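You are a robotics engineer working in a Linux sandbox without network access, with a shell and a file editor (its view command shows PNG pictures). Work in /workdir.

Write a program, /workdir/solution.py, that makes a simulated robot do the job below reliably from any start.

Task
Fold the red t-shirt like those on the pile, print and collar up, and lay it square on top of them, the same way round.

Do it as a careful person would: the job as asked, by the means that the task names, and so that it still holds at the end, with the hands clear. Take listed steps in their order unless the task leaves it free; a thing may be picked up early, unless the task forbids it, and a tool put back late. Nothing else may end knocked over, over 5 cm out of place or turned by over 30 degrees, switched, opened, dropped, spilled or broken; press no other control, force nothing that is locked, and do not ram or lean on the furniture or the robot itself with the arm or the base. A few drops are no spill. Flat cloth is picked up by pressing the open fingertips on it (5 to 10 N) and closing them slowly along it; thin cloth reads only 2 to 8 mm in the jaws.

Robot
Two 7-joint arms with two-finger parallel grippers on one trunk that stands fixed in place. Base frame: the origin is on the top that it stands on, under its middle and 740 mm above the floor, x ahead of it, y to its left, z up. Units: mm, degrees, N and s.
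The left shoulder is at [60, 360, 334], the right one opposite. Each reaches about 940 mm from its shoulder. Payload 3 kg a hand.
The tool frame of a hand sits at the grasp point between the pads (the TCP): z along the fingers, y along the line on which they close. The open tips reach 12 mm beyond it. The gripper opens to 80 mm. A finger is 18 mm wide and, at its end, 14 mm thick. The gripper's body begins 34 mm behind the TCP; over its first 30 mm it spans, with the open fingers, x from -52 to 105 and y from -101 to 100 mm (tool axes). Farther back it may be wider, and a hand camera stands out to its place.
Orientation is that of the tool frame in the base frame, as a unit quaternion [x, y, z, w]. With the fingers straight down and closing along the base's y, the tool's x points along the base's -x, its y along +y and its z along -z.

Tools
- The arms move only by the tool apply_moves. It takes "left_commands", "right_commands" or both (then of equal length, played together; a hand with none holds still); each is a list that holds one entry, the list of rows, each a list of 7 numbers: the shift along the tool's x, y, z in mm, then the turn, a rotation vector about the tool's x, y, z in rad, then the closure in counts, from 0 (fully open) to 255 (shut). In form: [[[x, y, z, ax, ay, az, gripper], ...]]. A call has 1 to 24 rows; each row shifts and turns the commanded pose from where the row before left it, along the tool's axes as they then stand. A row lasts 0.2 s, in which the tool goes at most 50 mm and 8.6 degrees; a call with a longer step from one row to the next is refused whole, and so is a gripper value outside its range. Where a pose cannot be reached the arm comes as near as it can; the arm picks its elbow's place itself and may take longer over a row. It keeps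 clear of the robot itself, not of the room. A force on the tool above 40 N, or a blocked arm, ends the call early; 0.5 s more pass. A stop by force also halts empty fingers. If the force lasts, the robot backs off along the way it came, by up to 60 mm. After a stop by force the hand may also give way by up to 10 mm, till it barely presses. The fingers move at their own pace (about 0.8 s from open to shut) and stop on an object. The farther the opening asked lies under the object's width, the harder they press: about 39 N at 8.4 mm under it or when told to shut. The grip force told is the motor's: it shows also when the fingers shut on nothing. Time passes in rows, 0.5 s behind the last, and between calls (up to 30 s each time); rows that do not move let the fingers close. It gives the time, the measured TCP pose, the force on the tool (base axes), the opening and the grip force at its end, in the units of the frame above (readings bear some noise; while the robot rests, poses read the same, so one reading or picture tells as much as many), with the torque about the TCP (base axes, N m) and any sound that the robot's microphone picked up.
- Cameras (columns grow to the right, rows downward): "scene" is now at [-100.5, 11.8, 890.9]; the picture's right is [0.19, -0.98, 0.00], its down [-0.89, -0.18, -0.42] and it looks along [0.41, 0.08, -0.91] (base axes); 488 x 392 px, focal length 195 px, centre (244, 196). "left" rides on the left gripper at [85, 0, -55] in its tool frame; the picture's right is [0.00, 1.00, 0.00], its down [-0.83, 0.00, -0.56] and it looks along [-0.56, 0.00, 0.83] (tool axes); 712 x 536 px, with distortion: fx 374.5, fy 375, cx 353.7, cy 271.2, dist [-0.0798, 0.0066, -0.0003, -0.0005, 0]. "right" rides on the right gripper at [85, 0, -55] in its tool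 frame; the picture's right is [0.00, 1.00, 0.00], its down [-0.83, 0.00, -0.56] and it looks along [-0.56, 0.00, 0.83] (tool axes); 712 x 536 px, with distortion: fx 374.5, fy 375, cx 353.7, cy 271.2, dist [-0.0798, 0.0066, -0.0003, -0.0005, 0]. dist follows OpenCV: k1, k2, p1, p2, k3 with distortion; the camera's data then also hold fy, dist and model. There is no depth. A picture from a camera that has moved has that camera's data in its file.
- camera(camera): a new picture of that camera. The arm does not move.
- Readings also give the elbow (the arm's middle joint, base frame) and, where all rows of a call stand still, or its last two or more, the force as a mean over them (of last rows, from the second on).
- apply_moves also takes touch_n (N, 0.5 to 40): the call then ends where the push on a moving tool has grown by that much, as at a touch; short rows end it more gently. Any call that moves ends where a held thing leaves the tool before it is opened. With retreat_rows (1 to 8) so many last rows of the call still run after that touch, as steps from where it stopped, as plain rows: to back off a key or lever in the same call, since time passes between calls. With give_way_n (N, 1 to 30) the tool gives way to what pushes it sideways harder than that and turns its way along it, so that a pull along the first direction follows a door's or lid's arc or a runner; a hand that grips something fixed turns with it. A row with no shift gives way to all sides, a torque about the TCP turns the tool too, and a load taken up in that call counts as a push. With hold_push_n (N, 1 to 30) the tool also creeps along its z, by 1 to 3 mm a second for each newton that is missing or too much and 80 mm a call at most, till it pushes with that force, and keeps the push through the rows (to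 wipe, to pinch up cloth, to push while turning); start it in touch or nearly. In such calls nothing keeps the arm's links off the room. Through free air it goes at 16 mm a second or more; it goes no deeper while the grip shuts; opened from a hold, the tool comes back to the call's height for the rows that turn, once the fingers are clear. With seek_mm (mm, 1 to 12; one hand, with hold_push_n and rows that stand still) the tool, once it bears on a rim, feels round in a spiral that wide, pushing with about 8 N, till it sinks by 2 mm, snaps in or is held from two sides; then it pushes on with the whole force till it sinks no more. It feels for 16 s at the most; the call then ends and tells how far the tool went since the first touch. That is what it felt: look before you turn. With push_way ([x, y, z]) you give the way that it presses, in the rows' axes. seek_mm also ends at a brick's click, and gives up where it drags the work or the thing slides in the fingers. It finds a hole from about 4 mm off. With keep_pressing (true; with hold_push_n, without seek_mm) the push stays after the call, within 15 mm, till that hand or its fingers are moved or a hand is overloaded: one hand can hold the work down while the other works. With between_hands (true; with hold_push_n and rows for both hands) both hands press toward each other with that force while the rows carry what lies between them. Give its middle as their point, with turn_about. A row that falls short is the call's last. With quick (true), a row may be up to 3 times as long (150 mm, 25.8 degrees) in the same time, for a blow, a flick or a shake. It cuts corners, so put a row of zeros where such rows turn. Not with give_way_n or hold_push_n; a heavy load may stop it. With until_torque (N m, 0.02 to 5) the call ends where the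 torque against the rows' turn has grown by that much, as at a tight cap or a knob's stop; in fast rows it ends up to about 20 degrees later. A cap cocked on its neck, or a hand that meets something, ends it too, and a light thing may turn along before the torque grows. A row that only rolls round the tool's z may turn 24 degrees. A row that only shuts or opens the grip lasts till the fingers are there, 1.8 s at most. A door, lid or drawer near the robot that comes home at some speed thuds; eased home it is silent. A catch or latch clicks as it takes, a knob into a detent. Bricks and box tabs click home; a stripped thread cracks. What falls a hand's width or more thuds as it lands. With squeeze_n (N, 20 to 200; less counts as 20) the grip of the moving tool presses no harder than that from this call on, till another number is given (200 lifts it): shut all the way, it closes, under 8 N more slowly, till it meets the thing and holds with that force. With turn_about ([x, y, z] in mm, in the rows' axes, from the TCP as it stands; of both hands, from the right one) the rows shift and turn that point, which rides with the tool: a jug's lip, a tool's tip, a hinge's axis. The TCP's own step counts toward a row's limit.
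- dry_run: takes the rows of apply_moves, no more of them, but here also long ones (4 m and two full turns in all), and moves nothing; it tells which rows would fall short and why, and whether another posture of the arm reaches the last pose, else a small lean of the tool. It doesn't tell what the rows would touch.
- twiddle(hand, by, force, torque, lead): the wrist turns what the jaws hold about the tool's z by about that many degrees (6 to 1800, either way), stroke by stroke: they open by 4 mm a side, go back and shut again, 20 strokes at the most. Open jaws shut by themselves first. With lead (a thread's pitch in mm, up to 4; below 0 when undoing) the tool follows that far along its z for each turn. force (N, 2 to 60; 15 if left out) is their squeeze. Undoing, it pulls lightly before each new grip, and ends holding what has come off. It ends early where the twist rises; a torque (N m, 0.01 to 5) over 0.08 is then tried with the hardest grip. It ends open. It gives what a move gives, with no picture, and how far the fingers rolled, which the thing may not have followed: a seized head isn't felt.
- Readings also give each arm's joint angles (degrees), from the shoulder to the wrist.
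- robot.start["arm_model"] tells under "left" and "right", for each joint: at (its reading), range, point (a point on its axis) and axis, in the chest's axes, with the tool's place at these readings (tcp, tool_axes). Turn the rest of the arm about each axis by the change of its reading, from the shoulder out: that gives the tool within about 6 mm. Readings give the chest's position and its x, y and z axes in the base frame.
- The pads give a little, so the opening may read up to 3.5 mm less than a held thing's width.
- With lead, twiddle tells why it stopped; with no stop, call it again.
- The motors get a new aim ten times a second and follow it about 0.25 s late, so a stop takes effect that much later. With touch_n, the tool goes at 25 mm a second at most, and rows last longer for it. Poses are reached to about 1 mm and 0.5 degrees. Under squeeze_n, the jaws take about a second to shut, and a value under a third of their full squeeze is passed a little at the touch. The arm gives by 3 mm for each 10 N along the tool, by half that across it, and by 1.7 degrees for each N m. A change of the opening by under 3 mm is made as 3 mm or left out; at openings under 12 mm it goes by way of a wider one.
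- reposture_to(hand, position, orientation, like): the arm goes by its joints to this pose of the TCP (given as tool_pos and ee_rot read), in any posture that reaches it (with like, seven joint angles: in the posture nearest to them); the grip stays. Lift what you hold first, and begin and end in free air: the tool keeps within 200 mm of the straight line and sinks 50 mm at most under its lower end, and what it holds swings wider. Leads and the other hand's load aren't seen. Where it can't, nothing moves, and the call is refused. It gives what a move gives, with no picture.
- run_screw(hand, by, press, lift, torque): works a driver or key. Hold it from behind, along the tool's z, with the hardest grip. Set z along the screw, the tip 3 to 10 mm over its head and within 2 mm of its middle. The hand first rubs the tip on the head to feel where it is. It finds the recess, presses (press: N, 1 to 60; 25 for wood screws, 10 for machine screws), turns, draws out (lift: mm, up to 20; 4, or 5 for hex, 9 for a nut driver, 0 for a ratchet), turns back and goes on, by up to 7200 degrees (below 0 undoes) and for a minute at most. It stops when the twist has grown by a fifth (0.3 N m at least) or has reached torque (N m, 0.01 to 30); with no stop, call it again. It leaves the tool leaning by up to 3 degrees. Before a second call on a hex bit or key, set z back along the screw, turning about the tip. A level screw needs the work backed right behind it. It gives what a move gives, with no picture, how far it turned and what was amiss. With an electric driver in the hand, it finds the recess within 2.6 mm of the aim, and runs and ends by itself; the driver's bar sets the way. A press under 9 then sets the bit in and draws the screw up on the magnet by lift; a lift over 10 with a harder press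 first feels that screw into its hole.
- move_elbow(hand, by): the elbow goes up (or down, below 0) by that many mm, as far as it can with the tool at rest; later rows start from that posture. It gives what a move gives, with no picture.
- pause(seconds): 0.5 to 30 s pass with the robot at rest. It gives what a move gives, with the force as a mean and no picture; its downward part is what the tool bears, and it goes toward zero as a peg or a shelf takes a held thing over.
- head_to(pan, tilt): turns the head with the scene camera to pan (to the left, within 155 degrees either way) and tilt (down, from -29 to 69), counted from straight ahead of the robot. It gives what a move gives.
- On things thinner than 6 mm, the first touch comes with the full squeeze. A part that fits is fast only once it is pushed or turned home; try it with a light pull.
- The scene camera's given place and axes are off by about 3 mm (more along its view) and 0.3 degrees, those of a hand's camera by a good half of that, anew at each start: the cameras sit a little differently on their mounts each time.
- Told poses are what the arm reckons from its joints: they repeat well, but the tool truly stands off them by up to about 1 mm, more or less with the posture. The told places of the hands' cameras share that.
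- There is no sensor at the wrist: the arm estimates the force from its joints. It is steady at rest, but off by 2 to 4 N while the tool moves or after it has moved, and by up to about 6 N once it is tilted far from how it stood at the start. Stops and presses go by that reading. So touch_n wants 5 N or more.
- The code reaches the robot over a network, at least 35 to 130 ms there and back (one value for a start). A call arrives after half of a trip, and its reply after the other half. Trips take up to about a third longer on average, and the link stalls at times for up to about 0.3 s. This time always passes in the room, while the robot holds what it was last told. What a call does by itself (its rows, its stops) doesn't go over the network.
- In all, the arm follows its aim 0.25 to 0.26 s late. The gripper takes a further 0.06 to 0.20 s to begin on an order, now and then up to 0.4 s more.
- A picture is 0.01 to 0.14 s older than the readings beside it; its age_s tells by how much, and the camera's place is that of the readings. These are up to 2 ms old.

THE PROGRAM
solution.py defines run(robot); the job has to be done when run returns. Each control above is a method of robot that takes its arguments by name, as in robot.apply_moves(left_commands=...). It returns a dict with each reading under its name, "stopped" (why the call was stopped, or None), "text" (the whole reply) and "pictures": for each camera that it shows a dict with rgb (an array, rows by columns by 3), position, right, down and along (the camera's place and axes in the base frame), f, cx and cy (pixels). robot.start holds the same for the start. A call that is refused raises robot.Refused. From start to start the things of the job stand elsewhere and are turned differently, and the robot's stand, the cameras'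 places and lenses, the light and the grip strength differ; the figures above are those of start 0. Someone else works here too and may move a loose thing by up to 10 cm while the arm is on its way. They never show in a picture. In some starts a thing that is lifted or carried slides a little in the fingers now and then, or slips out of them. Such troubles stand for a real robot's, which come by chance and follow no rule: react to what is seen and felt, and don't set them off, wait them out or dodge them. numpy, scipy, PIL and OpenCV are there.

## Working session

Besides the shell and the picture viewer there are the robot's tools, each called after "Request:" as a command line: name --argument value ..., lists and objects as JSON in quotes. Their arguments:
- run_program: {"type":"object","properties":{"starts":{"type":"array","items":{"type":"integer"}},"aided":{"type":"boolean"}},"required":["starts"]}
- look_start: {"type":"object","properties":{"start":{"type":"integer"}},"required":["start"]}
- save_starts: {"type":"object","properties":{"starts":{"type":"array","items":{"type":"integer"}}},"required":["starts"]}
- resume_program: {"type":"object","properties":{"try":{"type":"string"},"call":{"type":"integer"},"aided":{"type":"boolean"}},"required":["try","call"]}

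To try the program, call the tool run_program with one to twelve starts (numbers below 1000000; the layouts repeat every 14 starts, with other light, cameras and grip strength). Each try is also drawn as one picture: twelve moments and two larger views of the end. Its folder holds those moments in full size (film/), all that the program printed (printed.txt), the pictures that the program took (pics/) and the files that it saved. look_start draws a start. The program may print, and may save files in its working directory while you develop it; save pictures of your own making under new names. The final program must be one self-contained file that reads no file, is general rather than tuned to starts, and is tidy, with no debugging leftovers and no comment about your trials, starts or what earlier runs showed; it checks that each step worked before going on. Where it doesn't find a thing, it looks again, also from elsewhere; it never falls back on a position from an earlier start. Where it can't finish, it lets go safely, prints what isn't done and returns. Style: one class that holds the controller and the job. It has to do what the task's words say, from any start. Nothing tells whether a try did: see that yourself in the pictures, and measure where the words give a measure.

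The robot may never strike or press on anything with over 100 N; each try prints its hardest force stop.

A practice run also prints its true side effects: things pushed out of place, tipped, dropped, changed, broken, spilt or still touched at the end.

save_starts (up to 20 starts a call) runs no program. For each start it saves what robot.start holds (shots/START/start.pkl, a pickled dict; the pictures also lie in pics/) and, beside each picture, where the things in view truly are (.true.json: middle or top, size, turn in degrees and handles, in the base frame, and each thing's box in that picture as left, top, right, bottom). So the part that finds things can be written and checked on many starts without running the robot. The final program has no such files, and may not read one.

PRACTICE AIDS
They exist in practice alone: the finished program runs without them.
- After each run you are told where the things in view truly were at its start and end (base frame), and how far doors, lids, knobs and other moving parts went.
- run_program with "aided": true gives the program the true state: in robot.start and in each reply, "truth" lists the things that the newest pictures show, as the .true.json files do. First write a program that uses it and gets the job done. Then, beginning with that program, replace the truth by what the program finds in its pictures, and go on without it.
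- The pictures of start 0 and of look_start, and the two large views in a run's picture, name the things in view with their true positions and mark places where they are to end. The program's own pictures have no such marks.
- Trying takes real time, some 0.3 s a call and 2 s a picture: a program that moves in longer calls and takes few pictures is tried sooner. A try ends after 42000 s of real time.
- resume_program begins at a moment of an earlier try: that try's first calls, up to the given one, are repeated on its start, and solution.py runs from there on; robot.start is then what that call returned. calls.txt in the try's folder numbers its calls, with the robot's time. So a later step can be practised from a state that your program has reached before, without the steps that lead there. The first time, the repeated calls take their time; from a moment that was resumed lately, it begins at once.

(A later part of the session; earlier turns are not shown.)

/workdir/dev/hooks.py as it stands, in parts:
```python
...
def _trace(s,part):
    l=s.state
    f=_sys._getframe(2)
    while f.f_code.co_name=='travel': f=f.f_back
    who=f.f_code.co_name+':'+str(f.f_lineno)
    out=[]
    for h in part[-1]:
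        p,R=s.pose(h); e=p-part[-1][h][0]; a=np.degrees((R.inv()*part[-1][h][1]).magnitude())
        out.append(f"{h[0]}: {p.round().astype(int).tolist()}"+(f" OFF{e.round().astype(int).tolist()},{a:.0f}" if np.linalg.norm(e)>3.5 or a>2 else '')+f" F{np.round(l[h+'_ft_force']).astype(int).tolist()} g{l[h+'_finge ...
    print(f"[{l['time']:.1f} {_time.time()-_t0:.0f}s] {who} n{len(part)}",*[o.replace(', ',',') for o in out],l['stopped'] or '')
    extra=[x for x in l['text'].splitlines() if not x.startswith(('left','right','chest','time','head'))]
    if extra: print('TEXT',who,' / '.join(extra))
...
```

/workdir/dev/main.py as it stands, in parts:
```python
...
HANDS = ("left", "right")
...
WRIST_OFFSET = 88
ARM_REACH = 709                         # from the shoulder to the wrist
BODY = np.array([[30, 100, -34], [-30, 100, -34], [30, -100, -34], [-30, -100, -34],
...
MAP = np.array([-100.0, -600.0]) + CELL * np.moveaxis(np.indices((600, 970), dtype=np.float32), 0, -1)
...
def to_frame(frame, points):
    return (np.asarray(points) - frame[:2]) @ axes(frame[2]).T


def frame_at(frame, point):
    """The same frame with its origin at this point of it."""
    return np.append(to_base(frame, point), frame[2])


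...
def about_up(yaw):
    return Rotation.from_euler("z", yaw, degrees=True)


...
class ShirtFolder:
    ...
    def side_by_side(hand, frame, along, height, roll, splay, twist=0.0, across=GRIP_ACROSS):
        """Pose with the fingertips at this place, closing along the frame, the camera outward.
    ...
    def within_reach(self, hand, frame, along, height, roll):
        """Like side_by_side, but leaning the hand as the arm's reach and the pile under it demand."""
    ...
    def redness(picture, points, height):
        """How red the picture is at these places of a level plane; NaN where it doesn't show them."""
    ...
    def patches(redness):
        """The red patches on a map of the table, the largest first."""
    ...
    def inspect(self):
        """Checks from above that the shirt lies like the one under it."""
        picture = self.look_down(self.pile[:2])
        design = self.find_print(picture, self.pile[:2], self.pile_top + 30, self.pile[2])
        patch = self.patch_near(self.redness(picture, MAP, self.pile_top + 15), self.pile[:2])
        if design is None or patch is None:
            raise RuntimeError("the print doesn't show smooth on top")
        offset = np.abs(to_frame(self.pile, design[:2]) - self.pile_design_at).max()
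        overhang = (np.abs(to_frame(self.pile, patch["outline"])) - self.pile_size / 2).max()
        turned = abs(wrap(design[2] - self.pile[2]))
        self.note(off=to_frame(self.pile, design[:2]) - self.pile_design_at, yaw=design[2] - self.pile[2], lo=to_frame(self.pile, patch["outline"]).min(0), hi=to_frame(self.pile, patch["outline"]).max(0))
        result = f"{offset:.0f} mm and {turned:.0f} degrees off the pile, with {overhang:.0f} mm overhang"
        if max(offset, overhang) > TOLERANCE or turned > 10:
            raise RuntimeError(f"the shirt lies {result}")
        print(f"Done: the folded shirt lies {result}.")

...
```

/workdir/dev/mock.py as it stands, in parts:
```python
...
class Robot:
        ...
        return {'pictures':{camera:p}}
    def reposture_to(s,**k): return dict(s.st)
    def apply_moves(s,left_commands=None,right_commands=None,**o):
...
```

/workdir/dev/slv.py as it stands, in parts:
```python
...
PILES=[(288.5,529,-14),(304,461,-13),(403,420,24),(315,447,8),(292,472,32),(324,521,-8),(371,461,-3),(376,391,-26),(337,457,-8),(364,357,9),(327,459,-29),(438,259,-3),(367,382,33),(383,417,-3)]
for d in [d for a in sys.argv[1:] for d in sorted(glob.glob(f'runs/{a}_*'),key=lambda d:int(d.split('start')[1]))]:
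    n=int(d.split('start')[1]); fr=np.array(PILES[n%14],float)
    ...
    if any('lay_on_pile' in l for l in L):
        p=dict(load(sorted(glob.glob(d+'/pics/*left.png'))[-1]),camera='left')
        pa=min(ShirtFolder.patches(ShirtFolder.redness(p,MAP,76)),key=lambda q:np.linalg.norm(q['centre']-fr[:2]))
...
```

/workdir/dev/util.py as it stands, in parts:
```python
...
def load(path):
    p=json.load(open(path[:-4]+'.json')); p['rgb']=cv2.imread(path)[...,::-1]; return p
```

Request:
run_program --starts '[2801,2808,5600,5603,5605,5606,5609,5610,5611,5612,70006,70011]' --aided true

```text
start 2801: the program ran to its end; ended at 148 s after 86 calls; force stops 0; side effects: none; picture: runs/065_start2801/film.png
truly, at the start (base frame, mm): red t-shirt middle [312.0, -3.0, 2.0], its own corners (two of the hem, then the upper outer ends) [[565.0, -135.0, 2.0], [518.0, 194.0, 2.0], [163.0, 231.0, 2.0], [234.0, -269.0, 3.0]], the middle of its top edge [111.0, -31.0, 2.0], 100% lying open
truly, at the end (base frame, mm): red t-shirt middle [308.0, 456.0, 74.0], its own corners (two of the hem, then the upper outer ends) [[207.0, 425.0, 67.0], [221.0, 487.0, 73.0], [249.0, 425.0, 77.0], [261.0, 504.0, 72.0]], the middle of its top edge [201.0, 485.0, 64.0], 28% lying open; folded red t-shirt middle [304.0, 461.0, 52.0], turned 77.0 degrees; folded red t-shirt middle [303.0, 475.0, 31.0], turned 78.0 degrees; folded red t-shirt middle [297.0, 468.0, 10.0], turned 75.0 degrees

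start 2808: the program ran to its end; ended at 153 s after 86 calls; force stops 0; side effects: none; picture: runs/065_start2808/film.png
truly, at the start (base frame, mm): red t-shirt middle [289.0, -25.0, 2.0], its own corners (two of the hem, then the upper outer ends) [[523.0, -188.0, 2.0], [518.0, 145.0, 2.0], [170.0, 225.0, 3.0], [178.0, -279.0, 3.0]], the middle of its top edge [86.0, -28.0, 2.0], 100% lying open; folded red t-shirt middle [337.0, 457.0, 52.0], turned 82.0 degrees; folded red t-shirt middle [335.0, 469.0, 31.0], turned 83.0 degrees; folded red t-shirt middle [329.0, 466.0, 10.0], turned 80.0 degrees
truly, at the end (base frame, mm): red t-shirt middle [344.0, 452.0, 75.0], its own corners (two of the hem, then the upper outer ends) [[245.0, 428.0, 72.0], [255.0, 471.0, 77.0], [282.0, 409.0, 80.0], [297.0, 494.0, 74.0]], the middle of its top edge [234.0, 475.0, 64.0], 28% lying open; folded red t-shirt middle [337.0, 457.0, 52.0], turned 82.0 degrees; folded red t-shirt middle [335.0, 469.0, 31.0], turned 83.0 degrees; folded red t-shirt middle [329.0, 466.0, 10.0], turned 80.0 degrees

start 5600: the program ran to its end; ended at 156 s after 86 calls; force stops 0; side effects: none; picture: runs/065_start5600/film.png
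truly, at the start (base frame, mm): red t-shirt middle [326.0, 57.0, 2.0], its own corners (two of the hem, then the upper outer ends) [[576.0, -80.0, 2.0], [536.0, 250.0, 2.0], [182.0, 294.0, 3.0], [242.0, -207.0, 3.0]], the middle of its top edge [125.0, 33.0, 2.0], 100% lying open; folded red t-shirt middle [288.0, 529.0, 52.0], turned 76.0 degrees; folded red t-shirt middle [281.0, 536.0, 10.0], turned 74.0 degrees
truly, at the end (base frame, mm): red t-shirt middle [303.0, 526.0, 75.0], its own corners (two of the hem, then the upper outer ends) [[200.0, 513.0, 72.0], [234.0, 568.0, 68.0], [240.0, 488.0, 77.0], [259.0, 555.0, 76.0]], the middle of its top edge [194.0, 557.0, 64.0], 27% lying open; folded red t-shirt middle [289.0, 529.0, 52.0], turned 76.0 degrees; folded red t-shirt middle [288.0, 542.0, 31.0], turned 77.0 degrees; folded red t-shirt middle [281.0, 536.0, 10.0], turned 74.0 degrees

start 5603: the program ran to its end; ended at 143 s after 86 calls; force stops 0; side effects: none; picture: runs/065_start5603/film.png
truly, at the start (base frame, mm): red t-shirt middle [312.0, -2.0, 2.0], its own corners (two of the hem, then the upper outer ends) [[548.0, -162.0, 2.0], [538.0, 171.0, 2.0], [190.0, 247.0, 3.0], [205.0, -258.0, 3.0]], the middle of its top edge [109.0, -8.0, 2.0], 100% lying open; folded red t-shirt middle [315.0, 447.0, 52.0], turned 98.0 degrees; folded red t-shirt middle [309.0, 448.0, 31.0], turned 99.0 degrees
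truly, at the end (base frame, mm): red t-shirt middle [321.0, 446.0, 75.0], its own corners (two of the hem, then the upper outer ends) [[233.0, 382.0, 65.0], [231.0, 481.0, 78.0], [261.0, 418.0, 80.0], [263.0, 449.0, 68.0]], the middle of its top edge [209.0, 437.0, 64.0], 30% lying open; folded red t-shirt middle [315.0, 447.0, 52.0], turned 98.0 degrees; folded red t-shirt middle [309.0, 448.0, 31.0], turned 99.0 degrees; folded red t-shirt middle [304.0, 441.0, 10.0], turned 97.0 degrees

start 5605: the program ran to its end; ended at 150 s after 86 calls; force stops 0; side effects: none; picture: runs/065_start5605/film.png
truly, at the start (base frame, mm): red t-shirt middle [286.0, 2.0, 2.0], its own corners (two of the hem, then the upper outer ends) [[533.0, -141.0, 2.0], [500.0, 191.0, 2.0], [147.0, 242.0, 3.0], [196.0, -260.0, 3.0]], the middle of its top edge [84.0, -17.0, 2.0], 100% lying open; folded red t-shirt middle [324.0, 521.0, 52.0], turned 82.0 degrees; folded red t-shirt middle [321.0, 533.0, 31.0], turned 83.0 degrees; folded red t-shirt middle [315.0, 530.0, 10.0], turned 81.0 degrees
truly, at the end (base frame, mm): red t-shirt middle [338.0, 522.0, 76.0], its own corners (two of the hem, then the upper outer ends) [[241.0, 505.0, 83.0], [249.0, 546.0, 77.0], [286.0, 475.0, 77.0], [302.0, 574.0, 79.0]], the middle of its top edge [229.0, 531.0, 71.0], 26% lying open; folded red t-shirt middle [324.0, 521.0, 52.0], turned 82.0 degrees; folded red t-shirt middle [321.0, 533.0, 31.0], turned 83.0 degrees; folded red t-shirt middle [315.0, 530.0, 10.0], turned 81.0 degrees

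start 5606: the program ran to its end; ended at 149 s after 88 calls; force stops 1, the hardest at 46 N; side effects: none; picture: runs/065_start5606/film.png
truly, at the start (base frame, mm): red t-shirt middle [314.0, 23.0, 2.0], its own corners (two of the hem, then the upper outer ends) [[549.0, -139.0, 2.0], [542.0, 194.0, 2.0], [194.0, 273.0, 3.0], [205.0, -232.0, 3.0]], the middle of its top edge [111.0, 19.0, 2.0], 100% lying open; folded red t-shirt middle [371.0, 461.0, 52.0], turned 87.0 degrees; folded red t-shirt middle [367.0, 469.0, 31.0], turned 88.0 degrees; folded red t-shirt middle [362.0, 465.0, 10.0], turned 86.0 degrees
truly, at the end (base frame, mm): red t-shirt middle [382.0, 467.0, 77.0], its own corners (two of the hem, then the upper outer ends) [[291.0, 449.0, 69.0], [307.0, 484.0, 81.0], [318.0, 434.0, 84.0], [341.0, 476.0, 75.0]], the middle of its top edge [278.0, 480.0, 64.0], 27% lying open; folded red t-shirt middle [371.0, 461.0, 52.0], turned 87.0 degrees; folded red t-shirt middle [367.0, 469.0, 31.0], turned 88.0 degrees; folded red t-shirt middle [362.0, 465.0, 10.0], turned 86.0 degrees

start 5609: the program ran to its end; ended at 141 s after 82 calls; force stops 0; side effects: none; picture: runs/065_start5609/film.png
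truly, at the start (base frame, mm): red t-shirt middle [276.0, -40.0, 2.0], its own corners (two of the hem, then the upper outer ends) [[547.0, -128.0, 2.0], [446.0, 189.0, 2.0], [92.0, 166.0, 2.0], [244.0, -315.0, 3.0]], the middle of its top edge [83.0, -102.0, 2.0], 100% lying open; folded red t-shirt middle [364.0, 357.0, 52.0], turned 99.0 degrees; folded red t-shirt middle [358.0, 358.0, 31.0], turned 100.0 degrees; folded red t-shirt middle [353.0, 351.0, 10.0], turned 97.0 degrees
truly, at the end (base frame, mm): red t-shirt middle [372.0, 359.0, 77.0], its own corners (two of the hem, then the upper outer ends) [[279.0, 310.0, 65.0], [296.0, 349.0, 79.0], [339.0, 299.0, 79.0], [325.0, 340.0, 70.0]], the middle of its top edge [263.0, 347.0, 64.0], 26% lying open; folded red t-shirt middle [364.0, 357.0, 52.0], turned 99.0 degrees; folded red t-shirt middle [358.0, 358.0, 31.0], turned 100.0 degrees; folded red t-shirt middle [353.0, 351.0, 10.0], turned 97.0 degrees

start 5610: the program ran to its end; ended at 147 s after 86 calls; force stops 0; side effects: none; picture: runs/065_start5610/film.png
truly, at the start (base frame, mm): red t-shirt middle [288.0, -27.0, 2.0], its own corners (two of the hem, then the upper outer ends) [[558.0, -118.0, 2.0], [461.0, 200.0, 2.0], [105.0, 181.0, 3.0], [253.0, -302.0, 3.0]], the middle of its top edge [94.0, -86.0, 2.0], 100% lying open; folded red t-shirt middle [327.0, 459.0, 52.0], turned 61.0 degrees; folded red t-shirt middle [329.0, 463.0, 31.0], turned 62.0 degrees; folded red t-shirt middle [322.0, 460.0, 10.0], turned 59.0 degrees
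truly, at the end (base frame, mm): red t-shirt middle [337.0, 452.0, 75.0], its own corners (two of the hem, then the upper outer ends) [[244.0, 443.0, 71.0], [268.0, 510.0, 70.0], [265.0, 447.0, 85.0], [286.0, 455.0, 67.0]], the middle of its top edge [246.0, 512.0, 64.0], 28% lying open; folded red t-shirt middle [327.0, 459.0, 52.0], turned 61.0 degrees; folded red t-shirt middle [329.0, 463.0, 31.0], turned 62.0 degrees; folded red t-shirt middle [322.0, 460.0, 10.0], turned 59.0 degrees

start 5611: the program ran to its end; ended at 148 s after 82 calls; force stops 0; side effects: none; picture: runs/065_start5611/film.png
truly, at the start (base frame, mm): red t-shirt middle [322.0, -65.0, 2.0], its own corners (two of the hem, then the upper outer ends) [[576.0, -194.0, 2.0], [525.0, 135.0, 2.0], [170.0, 167.0, 3.0], [248.0, -332.0, 3.0]], the middle of its top edge [122.0, -96.0, 2.0], 100% lying open; folded red t-shirt middle [438.0, 259.0, 52.0], turned 87.0 degrees; folded red t-shirt middle [435.0, 268.0, 31.0], turned 88.0 degrees; folded red t-shirt middle [430.0, 264.0, 10.0], turned 86.0 degrees
truly, at the end (base frame, mm): red t-shirt middle [441.0, 260.0, 77.0], its own corners (two of the hem, then the upper outer ends) [[337.0, 200.0, 66.0], [356.0, 281.0, 77.0], [378.0, 220.0, 91.0], [393.0, 290.0, 86.0]], the middle of its top edge [338.0, 269.0, 64.0], 27% lying open; folded red t-shirt middle [438.0, 259.0, 52.0], turned 87.0 degrees; folded red t-shirt middle [435.0, 268.0, 31.0], turned 88.0 degrees; folded red t-shirt middle [430.0, 264.0, 10.0], turned 86.0 degrees

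start 5612: the program ran to its end; ended at 153 s after 82 calls; force stops 0; side effects: none; picture: runs/065_start5612/film.png
truly, at the start (base frame, mm): red t-shirt middle [280.0, -14.0, 2.0], its own corners (two of the hem, then the upper outer ends) [[549.0, -108.0, 2.0], [455.0, 212.0, 2.0], [98.0, 196.0, 2.0], [242.0, -288.0, 3.0]], the middle of its top edge [86.0, -71.0, 2.0], 100% lying open; folded red t-shirt middle [367.0, 382.0, 52.0], turned 123.0 degrees; folded red t-shirt middle [361.0, 390.0, 31.0], turned 124.0 degrees; folded red t-shirt middle [360.0, 382.0, 10.0], turned 121.0 degrees
truly, at the end (base frame, mm): red t-shirt middle [371.0, 399.0, 77.0], its own corners (two of the hem, then the upper outer ends) [[315.0, 331.0, 68.0], [297.0, 358.0, 73.0], [341.0, 333.0, 88.0], [326.0, 377.0, 80.0]], the middle of its top edge [269.0, 353.0, 64.0], 27% lying open; folded red t-shirt middle [367.0, 382.0, 52.0], turned 123.0 degrees; folded red t-shirt middle [361.0, 390.0, 31.0], turned 124.0 degrees; folded red t-shirt middle [360.0, 382.0, 10.0], turned 121.0 degrees

start 70006: the program ran to its end; ended at 151 s after 86 calls; force stops 0; side effects: none; picture: runs/065_start70006/film.png
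truly, at the start (base frame, mm): red t-shirt middle [314.0, 23.0, 2.0], its own corners (two of the hem, then the upper outer ends) [[549.0, -139.0, 2.0], [542.0, 194.0, 2.0], [194.0, 273.0, 3.0], [205.0, -232.0, 3.0]], the middle of its top edge [111.0, 19.0, 2.0], 100% lying open; folded red t-shirt middle [371.0, 461.0, 52.0], turned 87.0 degrees; folded red t-shirt middle [367.0, 469.0, 31.0], turned 88.0 degrees; folded red t-shirt middle [362.0, 465.0, 10.0], turned 86.0 degrees
truly, at the end (base frame, mm): red t-shirt middle [378.0, 461.0, 76.0], its own corners (two of the hem, then the upper outer ends) [[279.0, 444.0, 71.0], [296.0, 484.0, 76.0], [342.0, 415.0, 76.0], [333.0, 466.0, 68.0]], the middle of its top edge [270.0, 481.0, 64.0], 26% lying open; folded red t-shirt middle [371.0, 461.0, 52.0], turned 87.0 degrees; folded red t-shirt middle [367.0, 469.0, 31.0], turned 88.0 degrees; folded red t-shirt middle [362.0, 465.0, 10.0], turned 86.0 degrees

start 70011: the program ran to its end; ended at 145 s after 82 calls; force stops 0; side effects: none; picture: runs/065_start70011/film.png
truly, at the start (base frame, mm): red t-shirt middle [322.0, -65.0, 2.0], its own corners (two of the hem, then the upper outer ends) [[576.0, -194.0, 2.0], [525.0, 135.0, 2.0], [170.0, 167.0, 3.0], [248.0, -332.0, 3.0]], the middle of its top edge [122.0, -96.0, 2.0], 100% lying open; folded red t-shirt middle [438.0, 259.0, 52.0], turned 87.0 degrees; folded red t-shirt middle [435.0, 268.0, 31.0], turned 88.0 degrees; folded red t-shirt middle [430.0, 264.0, 10.0], turned 86.0 degrees
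truly, at the end (base frame, mm): red t-shirt middle [447.0, 254.0, 75.0], its own corners (two of the hem, then the upper outer ends) [[358.0, 233.0, 77.0], [370.0, 296.0, 72.0], [404.0, 210.0, 77.0], [389.0, 272.0, 82.0]], the middle of its top edge [332.0, 263.0, 64.0], 29% lying open; folded red t-shirt middle [438.0, 259.0, 52.0], turned 87.0 degrees; folded red t-shirt middle [435.0, 268.0, 31.0], turned 88.0 degrees; folded red t-shirt middle [430.0, 264.0, 10.0], turned 86.0 degrees
```

```bash
cd /workdir && python3 dev/slv.py 065 | sed -E 's/ +/ /g'; for d in runs/065_*; do echo ${d:14} $(grep -h -E "NOTE gaps" $d/printed.txt | sed 's/NOTE gaps=//') $(grep -h -E "^(TEXT|Setback|Done|Not done)" $d/printed.txt | sed 's/the folded shirt lies//'| cut -c1-150); done; python3 dev/ev.py 065 >/dev/null
```

```text
065_2801 hem -27 Rslv 54/1 | hem -16 15 d -5 Lslv -39/ 5 Rslv 68/ 1 mid -0 top 25 | 6.4/6.4 -> 93 -106 w199
065_2808 hem -28 Rslv 44/6 | hem -15 13 d 1 Lslv -46/ 4 Rslv 65/ 1 mid -0 top 23 | 6.7/6.7 -> 96 -107 w203
065_5600 hem -28 Rslv 58/1 | hem -16 18 d -3 Lslv -40/ 4 Rslv 69/ 1 mid 1 top 26 | 7.5/6.0 -> 93 -99 w192
065_5603 hem -27 Rslv 49/1 | hem -23 27 d -0 Lslv -55/ 5 Rslv 58/ 1 mid -1 top 23 | 7.3/7.3 -> 103 -111 w214
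065_5605 hem -31 Rslv 24/1 | hem -14 13 d -2 Lslv -39/ 5 Rslv 45/ 1 mid 2 top 23 | 6.9/8.2 -> 92 -94 w187
065_5606 hem -25 Rslv 47/7 | hem -15 13 d -1 Lslv -51/ 5 Rslv 63/ 1 mid 2 top 25 | 5.9/5.5 -> 108 -91 w199
065_5609 hem -50 Rslv 58/1 | hem -24 13 d -2 Lslv -50/ 5 Rslv 71/ 2 mid 1 top 23 | 6.2/6.2 -> 93 -93 w186
065_5610 hem -69 Rslv 36/12 | hem -66 18 d -1 Lslv -44/ 5 Rslv 67/ 2 mid 0 top 24 | 6.4/6.5 -> 100 -105 w205
065_5611 hem -32 Rslv 57/1 | hem -20 17 d -3 Lslv -37/ 4 Rslv 73/ 1 mid 2 top 24 | 7.0/7.0 -> 99 -101 w199
065_5612 hem -27 Rslv 58/1 | hem -16 18 d -3 Lslv -42/ 5 Rslv 68/ 1 mid 2 top 24 | 7.2/7.2 -> 114 -84 w198
065_70006 hem -25 Rslv 62/1 | hem -16 19 d -2 Lslv -43/ 5 Rslv 73/ 1 mid -2 top 23 | 6.0/8.1 -> 95 -91 w186
065_70011 hem -28 Rslv 53/1 | hem -23 29 d -0 Lslv -48/ 5 Rslv 64/ 1 mid -2 top 23 | 7.0/6.7 -> 94 -107 w200
2801 [4. 3.6] [3.6 3.2] [6.4 6.4] Done: 10 mm and 1 degrees off the pile, with 17 mm overhang.
2808 [3.8 3.2] [3.8 3.8] [6.7 6.7] Done: 9 mm and 2 degrees off the pile, with 15 mm overhang.
5600 [3.6 3. ] [3. 3.9] [7.5 6. ] Done: 8 mm and 0 degrees off the pile, with 11 mm overhang.
5603 [4.1 3.2] [3.5 4.3] [7.3 7.3] Done: 10 mm and 2 degrees off the pile, with 17 mm overhang.
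5605 [4.1 4.2] [3.9 5.5] [6.9 8.2] Done: 10 mm and 4 degrees off the pile, with 8 mm overhang.
5606 [3.7 3.3] [3.3 3.3] [5.9 5.5] TEXT let_go:234 stops so far: 1, the hardest at 46 N / stopped in row 1 (left hand): the force on the tool passed its limit at 46 N (the readings are Setback: stopped in row 1 (left hand): the force on the tool passed its limit at 46 N (the readings are from after the stop); the commanded pose is no TEXT put_down:243 stops so far: 1, the hardest at 46 N TEXT let_go:234 stops so far: 1, the hardest at 46 N TEXT let_go:237 stops so far: 1, the hardest at 46 N TEXT see_shirt:405 stops so far: 1, the hardest at 46 N TEXT see_shirt:407 stops so far: 1, the hardest at 46 N TEXT approach:206 stops so far: 1, the hardest at 46 N TEXT press_on:201 stops so far: 1, the hardest at 46 N TEXT press_on:202 stops so far: 1, the hardest at 46 N TEXT pinch:216 stops so far: 1, the hardest at 46 N TEXT fold_side:583 stops so far: 1, the hardest at 46 N TEXT fold_side:587 stops so far: 1, the hardest at 46 N TEXT let_go:234 stops so far: 1, the hardest at 46 N TEXT let_go:237 stops so far: 1, the hardest at 46 N TEXT see_shirt:405 stops so far: 1, the hardest at 46 N TEXT see_shirt:407 stops so far: 1, the hardest at 46 N TEXT approach:206 stops so far: 1, the hardest at 46 N TEXT press_on:201 stops so far: 1, the hardest at 46 N TEXT press_on:202 stops so far: 1, the hardest at 46 N TEXT pinch:216 stops so far: 1, the hardest at 46 N TEXT fold_side:583 stops so far: 1, the hardest at 46 N TEXT fold_side:587 stops so far: 1, the hardest at 46 N TEXT let_go:234 stops so far: 1, the hardest at 46 N TEXT let_go:237 stops so far: 1, the hardest at 46 N TEXT see_shirt:405 stops so far: 1, the hardest at 46 N TEXT see_shirt:407 stops so far: 1, the hardest at 46 N TEXT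 look_down:378 stops so far: 1, the hardest at 46 N TEXT look_down:378 stops so far: 1, the hardest at 46 N TEXT look_down:378 stops so far: 1, the hardest at 46 N TEXT lift_by_middle:599 stops so far: 1, the hardest at 46 N TEXT approach:206 stops so far: 1, the hardest at 46 N TEXT press_on:201 stops so far: 1, the hardest at 46 N TEXT press_on:202 stops so far: 1, the hardest at 46 N TEXT pinch:216 stops so far: 1, the hardest at 46 N TEXT lift_by_middle:601 stops so far: 1, the hardest at 46 N TEXT lay_on_pile:615 stops so far: 1, the hardest at 46 N TEXT lay_on_pile:615 stops so far: 1, the hardest at 46 N TEXT lay_on_pile:622 stops so far: 1, the hardest at 46 N TEXT let_go:234 stops so far: 1, the hardest at 46 N TEXT let_go:237 stops so far: 1, the hardest at 46 N TEXT pat_fold:627 stops so far: 1, the hardest at 46 N TEXT pat_fold:628 stops so far: 1, the hardest at 46 N TEXT pat_fold:635 stops so far: 1, the hardest at 46 N TEXT pat_fold:638 stops so far: 1, the hardest at 46 N TEXT pat_fold:639 stops so far: 1, the hardest at 46 N TEXT pat_fold:640 stops so far: 1, the hardest at 46 N TEXT pat_fold:641 stops so far: 1, the hardest at 46 N TEXT pat_fold:638 stops so far: 1, the hardest at 46 N TEXT pat_fold:639 stops so far: 1, the hardest at 46 N TEXT pat_fold:640 stops so far: 1, the hardest at 46 N TEXT pat_fold:641 stops so far: 1, the hardest at 46 N TEXT look_down:378 stops so far: 1, the hardest at 46 N Done: 11 mm and 3 degrees off the pile, with 19 mm overhang.
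5609 [3.9 3.4] [3.4 4.5] [6.2 6.2] Done: 10 mm and 0 degrees off the pile, with 8 mm overhang.
5610 [3.6 3.2] [3. 3.4] [6.4 6.5] Done: 7 mm and 0 degrees off the pile, with 13 mm overhang.
5611 [3.6 3.6] [3.4 4.4] [7. 7.] Done: 10 mm and 1 degrees off the pile, with 10 mm overhang.
5612 [4. 3.4] [4. 4.8] [7.2 7.2] Done: 24 mm and 7 degrees off the pile, with 22 mm overhang.
70006 [3.6 3.1] [3.4 3.1] [6. 8.1] Done: 10 mm and 4 degrees off the pile, with 11 mm overhang.
70011 [4.2 3.8] [4.5 4.2] [7. 6.7] Done: 10 mm and 0 degrees off the pile, with 15 mm overhang.
```

View /tmp/e.png

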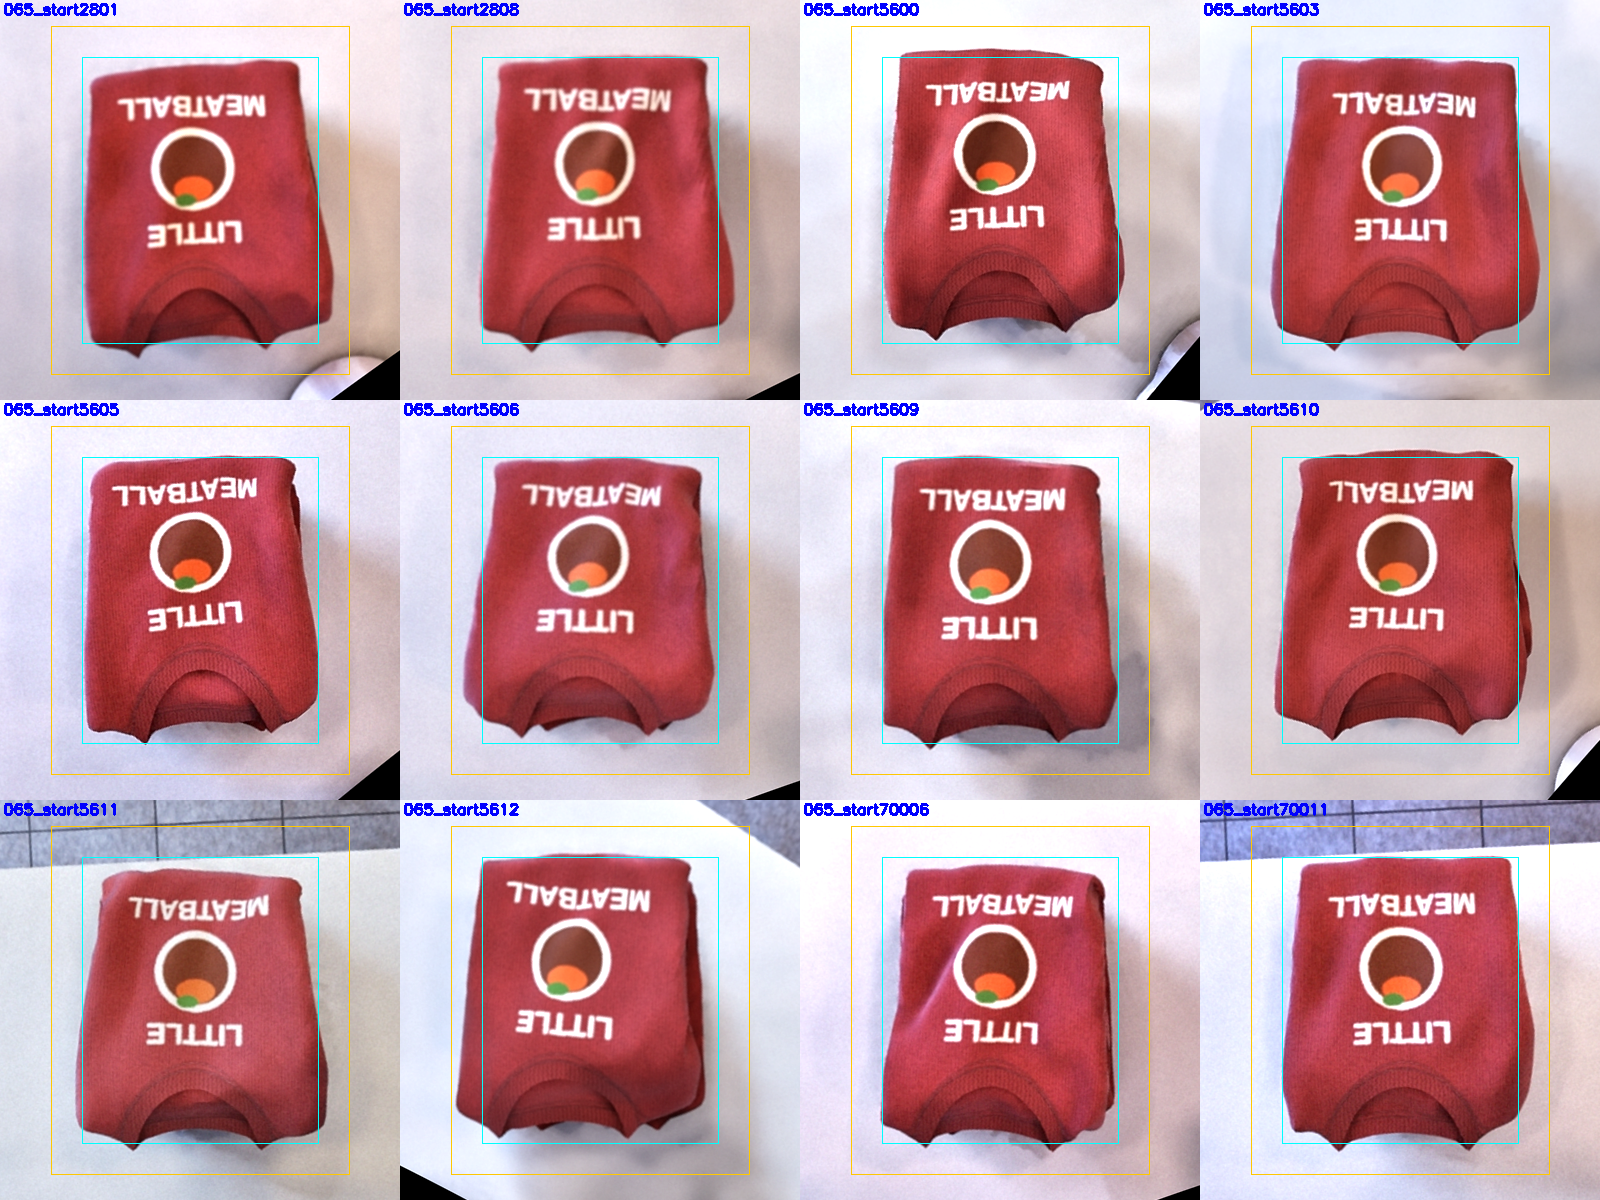

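```bash
cd /workdir && sed -i "s/('left','right','chest','time','head')/('left','right','chest','time','head','stops so'))/; s/'stops so')))\]/'stops so'))]/" dev/hooks.py && grep -n "stops so" dev/hooks.py | cut -c1-150; sed -i "s/    def reposture_to(s,\*\*k): return dict(s.st)/&\n    pause=reposture_to/" dev/mock.py; grep -E "^\[" runs/065_start5606/printed.txt | grep -B4 -A1 -m1 "let_go" | sed -E 's/\| r:.*//' ; grep -m1 -E "^TEXT" runs/065_start5606/printed.txt | cut -c1-500; for d in runs/065_*; do grep -A1 -m1 "slide_to" $d/printed.txt | sed -E 's/\| r:.*//; s/.*l: //' | tr '\n' ' '; echo; done
cat > dev/bias.py <<'E'
import sys,glob,collections; sys.path.insert(0,'dev')
from util import *
from main import *
PILES=[(288.5,529,-14),(304,461,-13),(403,420,24),(315,447,8),(292,472,32),(324,521,-8),(371,461,-3),(376,391,-26),(337,457,-8),(364,357,9),(327,459,-29),(438,259,-3),(367,382,33),(383,417,-3)]
B=collections.defaultdict(list)
for a in sys.argv[1:]:
  for d in sorted(glob.glob(f'runs/{a}_*')):
    n=int(d.split('start')[1]); fr=np.array(PILES[n%14],float)
    p=dict(load(sorted(glob.glob(d+'/pics/*left.png'))[-1]),camera='left')
    pa=min(ShirtFolder.patches(ShirtFolder.redness(p,MAP,76)),key=lambda q:np.linalg.norm(q['centre']-fr[:2]))
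    al,c=to_frame(fr,pa['outline']).T; c=c+(2 if int(a)<45 else 0); f=(al>55)&(al<95); s=al<-40
    if np.ptp(c)<220: B[n%14].append(((c[s].max()+c[s].min())/2,(c[f].max()+c[f].min())/2,(al.max()+al.min())/2))
for n in sorted(B,key=lambda n:PILES[n][2]):
    v=np.array(B[n]); s=object.__new__(ShirtFolder); s.pile_top=55; end=frame_at(np.array(PILES[n],float),[100,4]); o=[]
    for st in ((-195,260,60),(0,83,45)):
        for h in HANDS:
            p,R=s.within_reach(h,end,*st); p0,R0=s.side_by_side(h,end,*st,27)
            o.append(str(np.round(np.degrees(about_up(-end[2]).apply((R*R0.inv()).as_rotvec()))).astype(int).tolist()).replace(' ','').replace('[0,0,0]','-'))
    print(n,PILES[n],'shoulder',*np.round(v[:,0]).astype(int),'| mean',*np.round(v.mean(0)).astype(int),*o)
E
python3 dev/bias.py 027 038 042 045 046 065
```

```text
16:    extra=[x for x in l['text'].splitlines() if not x.startswith(('left','right','chest','time','head','stops so'))]
[29.3 20s] approach:206 n10 l: [233,22,69] F[2,0,1] g79.9 j[44,9,16,159,-12,13,-108] ex137 
[31.6 37s] press_on:201 n8 l: [234,21,15] F[-1,2,3] g79.9 j[53,21,5,155,-23,4,-99] ex170 
[32.6 51s] press_on:202 n2 l: [234,21,15] F[0,1,4] g79.9 j[53,21,5,155,-23,4,-99] ex170 
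[34.4 83s] slide_to:561 n6 l: [256,-6,16] F[1,1,2] g79.9 j[50,23,8,149,-22,8,-101] ex182 
[35.6 104s] let_go:234 n1 l: [256,-6,15] F[0,2,3] g79.9 j[50,23,7,149,-22,8,-101] ex181 
[36.4 112s] put_down:243 n1 l: [256,-6,25] F[0,0,0] g79.9 j[48,22,9,150,-22,9,-102] ex178 
TEXT let_go:234 stops so far: 1, the hardest at 46 N / stopped in row 1 (left hand): the force on the tool passed its limit at 46 N (the readings are from after the stop); the commanded pose is now the measured one
[256,-6,15] F[-1,1,7] g80.0 j[46,24,10,149,-27,9,-98] ex190  [257,-6,15] F[-1,1,8] g80.0 j[46,24,10,149,-27,9,-98] ex190  
[256,-7,15] F[-2,-1,8] g80.0 j[46,24,10,149,-27,8,-98] ex190  [256,-7,15] F[-2,-1,7] g80.0 j[46,24,10,149,-27,8,-98] ex190  
[257,-6,15] F[-1,2,6] g80.1 j[50,23,7,149,-23,8,-101] ex181  [257,-6,15] F[2,3,4] g80.1 j[50,24,7,149,-23,8,-100] ex181  
[255,-6,15] F[0,-2,4] g79.9 j[53,23,5,150,-16,7,-106] ex174  [255,-6,14] F[0,-1,8] g79.9 j[53,23,5,150,-17,7,-106] ex174  
[256,-6,15] F[-3,0,4] g80.0 j[45,24,11,149,-29,9,-96] ex192  [257,-6,15] F[-3,0,5] g80.0 j[45,24,10,149,-29,9,-96] ex192  
[256,-6,16] F[1,1,2] g79.9 j[50,23,8,149,-22,8,-101] ex182  [256,-6,15] F[0,2,3] g79.9 j[50,23,7,149,-22,8,-101] ex181  
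[258,-7,15] F[-1,-3,8] g79.8 j[44,24,11,148,-31,9,-95] ex195  [258,-7,15] F[-1,-3,8] g79.8 j[44,24,11,148,-31,9,-95] ex195  
[257,-7,15] F[-1,0,8] g79.9 j[47,24,9,149,-29,8,-96] ex189  [257,-7,15] F[-1,0,7] g80.0 j[47,24,9,149,-29,8,-96] ex189  
[255,-50,14] F[-4,-3,7] g79.8 j[59,26,4,143,-8,11,-110] ex164  [255,-50,14] F[-4,-3,7] g79.8 j[59,26,4,143,-8,11,-110] ex164  
[256,-6,15] F[-1,0,7] g80.0 j[45,24,11,149,-29,9,-96] ex192  [256,-6,15] F[-1,0,7] g80.0 j[45,24,11,149,-29,9,-96] ex192  
[254,-6,14] F[-2,2,6] g80.1 j[49,24,8,149,-24,8,-100] ex183  [254,-6,14] F[-1,1,6] g80.1 j[49,24,8,149,-24,8,-100] ex183  
[255,-43,15] F[0,-3,8] g79.8 j[47,26,12,143,-26,12,-96] ex193  [255,-43,15] F[0,-3,9] g79.8 j[47,26,12,143,-26,12,-96] ex193  
10 (327, 459, -29) shoulder 4 2 -4 -8 -2 | mean -2 -1 1 - - - -
7 (376, 391, -26) shoulder -4 -9 -9 | mean -7 -4 3 - - - -
0 (288.5, 529, -14) shoulder -3 -2 -4 1 -3 | mean -2 0 5 - [0,0,-1] - [5,-6,-16]
1 (304, 461, -13) shoulder -16 -3 -2 -9 -8 -7 | mean -7 -1 -2 - - - -
5 (324, 521, -8) shoulder -2 -6 -6 -6 2 -1 | mean -3 1 2 - [1,-1,-4] - [10,-2,-37]
8 (337, 457, -8) shoulder -2 -7 2 -4 -5 -5 | mean -3 -1 0 - - - [2,-8,-8]
6 (371, 461, -3) shoulder 5 -1 -15 2 9 2 | mean 0 0 -3 - - - [4,-8,-27]
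11 (438, 259, -3) shoulder -5 -6 -9 -2 -1 -6 | mean -5 -1 -3 - - - -
13 (383, 417, -3) shoulder -1 12 -2 5 | mean 4 3 -2 - - - [2,-13,-11]
3 (315, 447, 8) shoulder 3 0 12 0 -3 -4 | mean 1 1 1 - - - [2,-14,-23]
9 (364, 357, 9) shoulder 0 7 -1 0 | mean 1 1 -1 - - - [1,-13,-7]
2 (403, 420, 24) shoulder 6 3 3 | mean 4 3 -2 - [1,-8,-8] - [-8,-67,-12]
4 (292, 472, 32) shoulder 9 -4 -4 0 | mean 0 -2 -3 - [1,-10,-10] - [-1,-70,-6]
12 (367, 382, 33) shoulder 5 9 2 7 10 15 | mean 8 6 1 - [1,-5,-4] - [-8,-46,-19]
```

```bash
cd /workdir && cat dev/main.py dev/hooks.py > solution.py; python3 dev/mock.py | grep -v -E "^\[|NOTE|^\s*$" | tail -2; echo "BOTH_LAYERS = 3.65" >> solution.py
```

```text
Done: the folded shirt lies 8 mm and 2 degrees off the pile, with 14 mm overhang.
```

Request:
run_program --starts '[2802,2804,2807,2813,2812,2810]' --aided true

```text
start 2802: the program ran to its end; ended at 233 s after 141 calls; force stops 0; side effects: none; picture: runs/066_start2802/film.png
truly, at the start (base frame, mm): red t-shirt middle [282.0, -34.0, 2.0], its own corners (two of the hem, then the upper outer ends) [[530.0, -174.0, 2.0], [494.0, 157.0, 2.0], [141.0, 205.0, 3.0], [197.0, -296.0, 2.0]], the middle of its top edge [80.0, -56.0, 2.0], 100% lying open; folded red t-shirt middle [403.0, 420.0, 52.0], turned 114.0 degrees; folded red t-shirt middle [397.0, 430.0, 31.0], turned 115.0 degrees; folded red t-shirt middle [394.0, 420.0, 10.0], turned 113.0 degrees
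truly, at the end (base frame, mm): red t-shirt middle [410.0, 429.0, 77.0], its own corners (two of the hem, then the upper outer ends) [[348.0, 340.0, 73.0], [315.0, 422.0, 73.0], [379.0, 376.0, 78.0], [368.0, 426.0, 73.0]], the middle of its top edge [298.0, 404.0, 64.0], 29% lying open; folded red t-shirt middle [403.0, 420.0, 52.0], turned 114.0 degrees; folded red t-shirt middle [397.0, 430.0, 31.0], turned 115.0 degrees; folded red t-shirt middle [394.0, 420.0, 10.0], turned 113.0 degrees

start 2804: the program ran to its end; ended at 188 s after 114 calls; force stops 0; side effects: none; picture: runs/066_start2804/film.png
truly, at the start (base frame, mm): red t-shirt middle [279.0, 17.0, 2.0], its own corners (two of the hem, then the upper outer ends) [[547.0, -81.0, 2.0], [458.0, 240.0, 2.0], [101.0, 230.0, 3.0], [236.0, -256.0, 3.0]], the middle of its top edge [84.0, -37.0, 2.0], 100% lying open; folded red t-shirt middle [292.0, 472.0, 52.0], turned 122.0 degrees; folded red t-shirt middle [287.0, 480.0, 31.0], turned 123.0 degrees; folded red t-shirt middle [285.0, 472.0, 10.0], turned 120.0 degrees
truly, at the end (base frame, mm): red t-shirt middle [302.0, 474.0, 77.0], its own corners (two of the hem, then the upper outer ends) [[259.0, 371.0, 65.0], [220.0, 435.0, 67.0], [279.0, 410.0, 88.0], [270.0, 435.0, 72.0]], the middle of its top edge [206.0, 422.0, 65.0], 28% lying open; folded red t-shirt middle [292.0, 472.0, 52.0], turned 122.0 degrees; folded red t-shirt middle [287.0, 480.0, 31.0], turned 123.0 degrees; folded red t-shirt middle [285.0, 472.0, 10.0], turned 121.0 degrees

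start 2807: the program ran to its end; ended at 162 s after 97 calls; force stops 0; side effects: none; picture: runs/066_start2807/film.png
truly, at the start (base frame, mm): red t-shirt middle [272.0, 2.0, 2.0], its own corners (two of the hem, then the upper outer ends) [[499.0, -170.0, 2.0], [507.0, 163.0, 2.0], [163.0, 257.0, 3.0], [152.0, -247.0, 3.0]], the middle of its top edge [69.0, 7.0, 2.0], 100% lying open; folded red t-shirt middle [376.0, 391.0, 52.0], turned 64.0 degrees; folded red t-shirt middle [378.0, 395.0, 31.0], turned 65.0 degrees; folded red t-shirt middle [371.0, 391.0, 10.0], turned 63.0 degrees
truly, at the end (base frame, mm): red t-shirt middle [388.0, 387.0, 78.0], its own corners (two of the hem, then the upper outer ends) [[313.0, 414.0, 78.0], [314.0, 448.0, 71.0], [330.0, 362.0, 87.0], [345.0, 393.0, 79.0]], the middle of its top edge [291.0, 436.0, 64.0], 27% lying open; folded red t-shirt middle [376.0, 391.0, 52.0], turned 64.0 degrees; folded red t-shirt middle [378.0, 395.0, 31.0], turned 65.0 degrees; folded red t-shirt middle [371.0, 391.0, 10.0], turned 63.0 degrees

start 2813: the program ran to its end; ended at 189 s after 114 calls; force stops 0; side effects: none; picture: runs/066_start2813/film.png
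truly, at the start (base frame, mm): red t-shirt middle [302.0, -14.0, 2.0], its own corners (two of the hem, then the upper outer ends) [[531.0, -183.0, 2.0], [535.0, 150.0, 2.0], [190.0, 240.0, 3.0], [186.0, -264.0, 2.0]], the middle of its top edge [99.0, -11.0, 2.0], 100% lying open; folded red t-shirt middle [383.0, 417.0, 52.0], turned 87.0 degrees; folded red t-shirt middle [379.0, 425.0, 31.0], turned 88.0 degrees; folded red t-shirt middle [374.0, 422.0, 10.0], turned 85.0 degrees
truly, at the end (base frame, mm): red t-shirt middle [392.0, 420.0, 77.0], its own corners (two of the hem, then the upper outer ends) [[309.0, 398.0, 72.0], [321.0, 453.0, 77.0], [347.0, 373.0, 79.0], [357.0, 459.0, 87.0]], the middle of its top edge [284.0, 434.0, 64.0], 27% lying open; folded red t-shirt middle [383.0, 417.0, 52.0], turned 87.0 degrees; folded red t-shirt middle [379.0, 425.0, 31.0], turned 88.0 degrees; folded red t-shirt middle [374.0, 422.0, 10.0], turned 85.0 degrees

start 2812: the program ran to its end; ended at 206 s after 124 calls; force stops 0; side effects: none; picture: runs/066_start2812/film.png
truly, at the start (base frame, mm): red t-shirt middle [280.0, -14.0, 2.0], its own corners (two of the hem, then the upper outer ends) [[549.0, -108.0, 2.0], [455.0, 212.0, 2.0], [98.0, 196.0, 2.0], [242.0, -288.0, 3.0]], the middle of its top edge [86.0, -71.0, 2.0], 100% lying open; folded red t-shirt middle [367.0, 382.0, 52.0], turned 123.0 degrees; folded red t-shirt middle [361.0, 390.0, 31.0], turned 124.0 degrees; folded red t-shirt middle [360.0, 382.0, 10.0], turned 121.0 degrees
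truly, at the end (base frame, mm): red t-shirt middle [378.0, 390.0, 76.0], its own corners (two of the hem, then the upper outer ends) [[315.0, 323.0, 70.0], [304.0, 364.0, 70.0], [363.0, 317.0, 78.0], [320.0, 382.0, 74.0]], the middle of its top edge [273.0, 332.0, 64.0], 29% lying open; folded red t-shirt middle [367.0, 382.0, 52.0], turned 123.0 degrees; folded red t-shirt middle [361.0, 390.0, 31.0], turned 124.0 degrees; folded red t-shirt middle [360.0, 382.0, 10.0], turned 121.0 degrees

start 2810: the program ran to its end; ended at 221 s after 119 calls; force stops 0; side effects: none; picture: runs/066_start2810/film.png
truly, at the start (base frame, mm): red t-shirt middle [288.0, -27.0, 2.0], its own corners (two of the hem, then the upper outer ends) [[558.0, -118.0, 2.0], [461.0, 200.0, 2.0], [105.0, 181.0, 3.0], [253.0, -302.0, 3.0]], the middle of its top edge [94.0, -86.0, 2.0], 100% lying open; folded red t-shirt middle [327.0, 459.0, 52.0], turned 61.0 degrees; folded red t-shirt middle [329.0, 463.0, 31.0], turned 62.0 degrees; folded red t-shirt middle [322.0, 460.0, 10.0], turned 59.0 degrees
truly, at the end (base frame, mm): red t-shirt middle [337.0, 455.0, 76.0], its own corners (two of the hem, then the upper outer ends) [[257.0, 462.0, 88.0], [285.0, 507.0, 80.0], [274.0, 430.0, 79.0], [294.0, 501.0, 83.0]], the middle of its top edge [240.0, 511.0, 64.0], 28% lying open; folded red t-shirt middle [327.0, 459.0, 52.0], turned 61.0 degrees; folded red t-shirt middle [329.0, 463.0, 31.0], turned 62.0 degrees; folded red t-shirt middle [322.0, 460.0, 10.0], turned 59.0 degrees
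```

```bash
cd /workdir && python3 dev/slv.py 066 | sed -E 's/ +/ /g'; for d in runs/066_*; do echo ${d:14} $(grep -h -E "NOTE gaps|^(TEXT|Setback|Done|Not done)" $d/printed.txt | sed 's/NOTE gaps=//; s/the folded shirt lies//; s/Setback: the \(.\).* holds too little cloth./thin-\1/'| cut -c1-150); done; python3 dev/ev.py 066 >/dev/null
```

```text
066_2802 hem -53 Rslv 42/1 | hem -46 57 d -3 Lslv -41/ 4 Rslv 53/ 1 mid -2 top 24 | 7.7/5.2 -> 109 -94 w202
066_2804 hem -29 Rslv 44/2 | hem -25 28 d -1 Lslv -42/ 5 Rslv 63/ 1 mid -1 top 24 | 6.9/7.5 -> 97 -100 w197
066_2807 hem -34 Rslv 57/1 | hem -28 27 d 3 Lslv -41/ 5 Rslv 67/ 1 mid 1 top 23 | 6.5/7.2 -> 94 -96 w190
066_2810 hem -34 Rslv 36/11 | hem -42 20 d 2 Lslv -36/ 5 Rslv 64/ 2 mid 3 top 24 | 7.0/6.0 -> 96 -102 w198
066_2812 hem -28 Rslv 36/8 | hem -14 14 d -1 Lslv -47/ 5 Rslv 63/ 1 mid 0 top 23 | 8.4/6.7 -> 101 -100 w201
066_2813 hem -34 Rslv 46/8 | hem -12 14 d 1 Lslv -35/ 5 Rslv 68/ 1 mid 3 top 24 | 7.1/6.6 -> 100 -94 w194
2802 [3.8 3.1] thin-r [3.5 3.1] thin-r [3.8 3.8] [3.1 4.9] thin-l [3.1 6.6] thin-l [3.1 3.5] [7.7 5.2] Done: 21 mm and 6 degrees off the pile, with 19 mm overhang.
2804 [4.2 3.6] thin-r [3.9 3.3] thin-r [3.9 3.9] [3.6 4.8] [6.9 7.5] Done: 10 mm and 2 degrees off the pile, with 10 mm overhang.
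2807 [4. 3.5] thin-r [4. 3.8] [3.5 6.2] [6.5 7.2] Done: 9 mm and 1 degrees off the pile, with 8 mm overhang.
2810 [3.5 3.5] thin-l [3.5 3.5] [3.5 4. ] TEXT pinch:216 stopped in row 4 (right hand): the held thing left the tool; the commanded pose is now the measured one Setback: stopped in row 4 (right hand): the held thing left the tool; the commanded pose is now the measured one. [7. 6.] Done: 12 mm and 0 degrees off the pile, with 9 mm overhang.
2812 [3.9 3.4] thin-r [3.4 3.6] thin-l [3.6 3.6] [3.1 3.4] thin-l [3.6 3.9] [8.4 6.7] Done: 9 mm and 2 degrees off the pile, with 10 mm overhang.
2813 [3.6 4. ] thin-l [3.7 3.8] [3.4 4.9] thin-l [3.4 4. ] [7.1 6.6] Done: 12 mm and 2 degrees off the pile, with 12 mm overhang.
```

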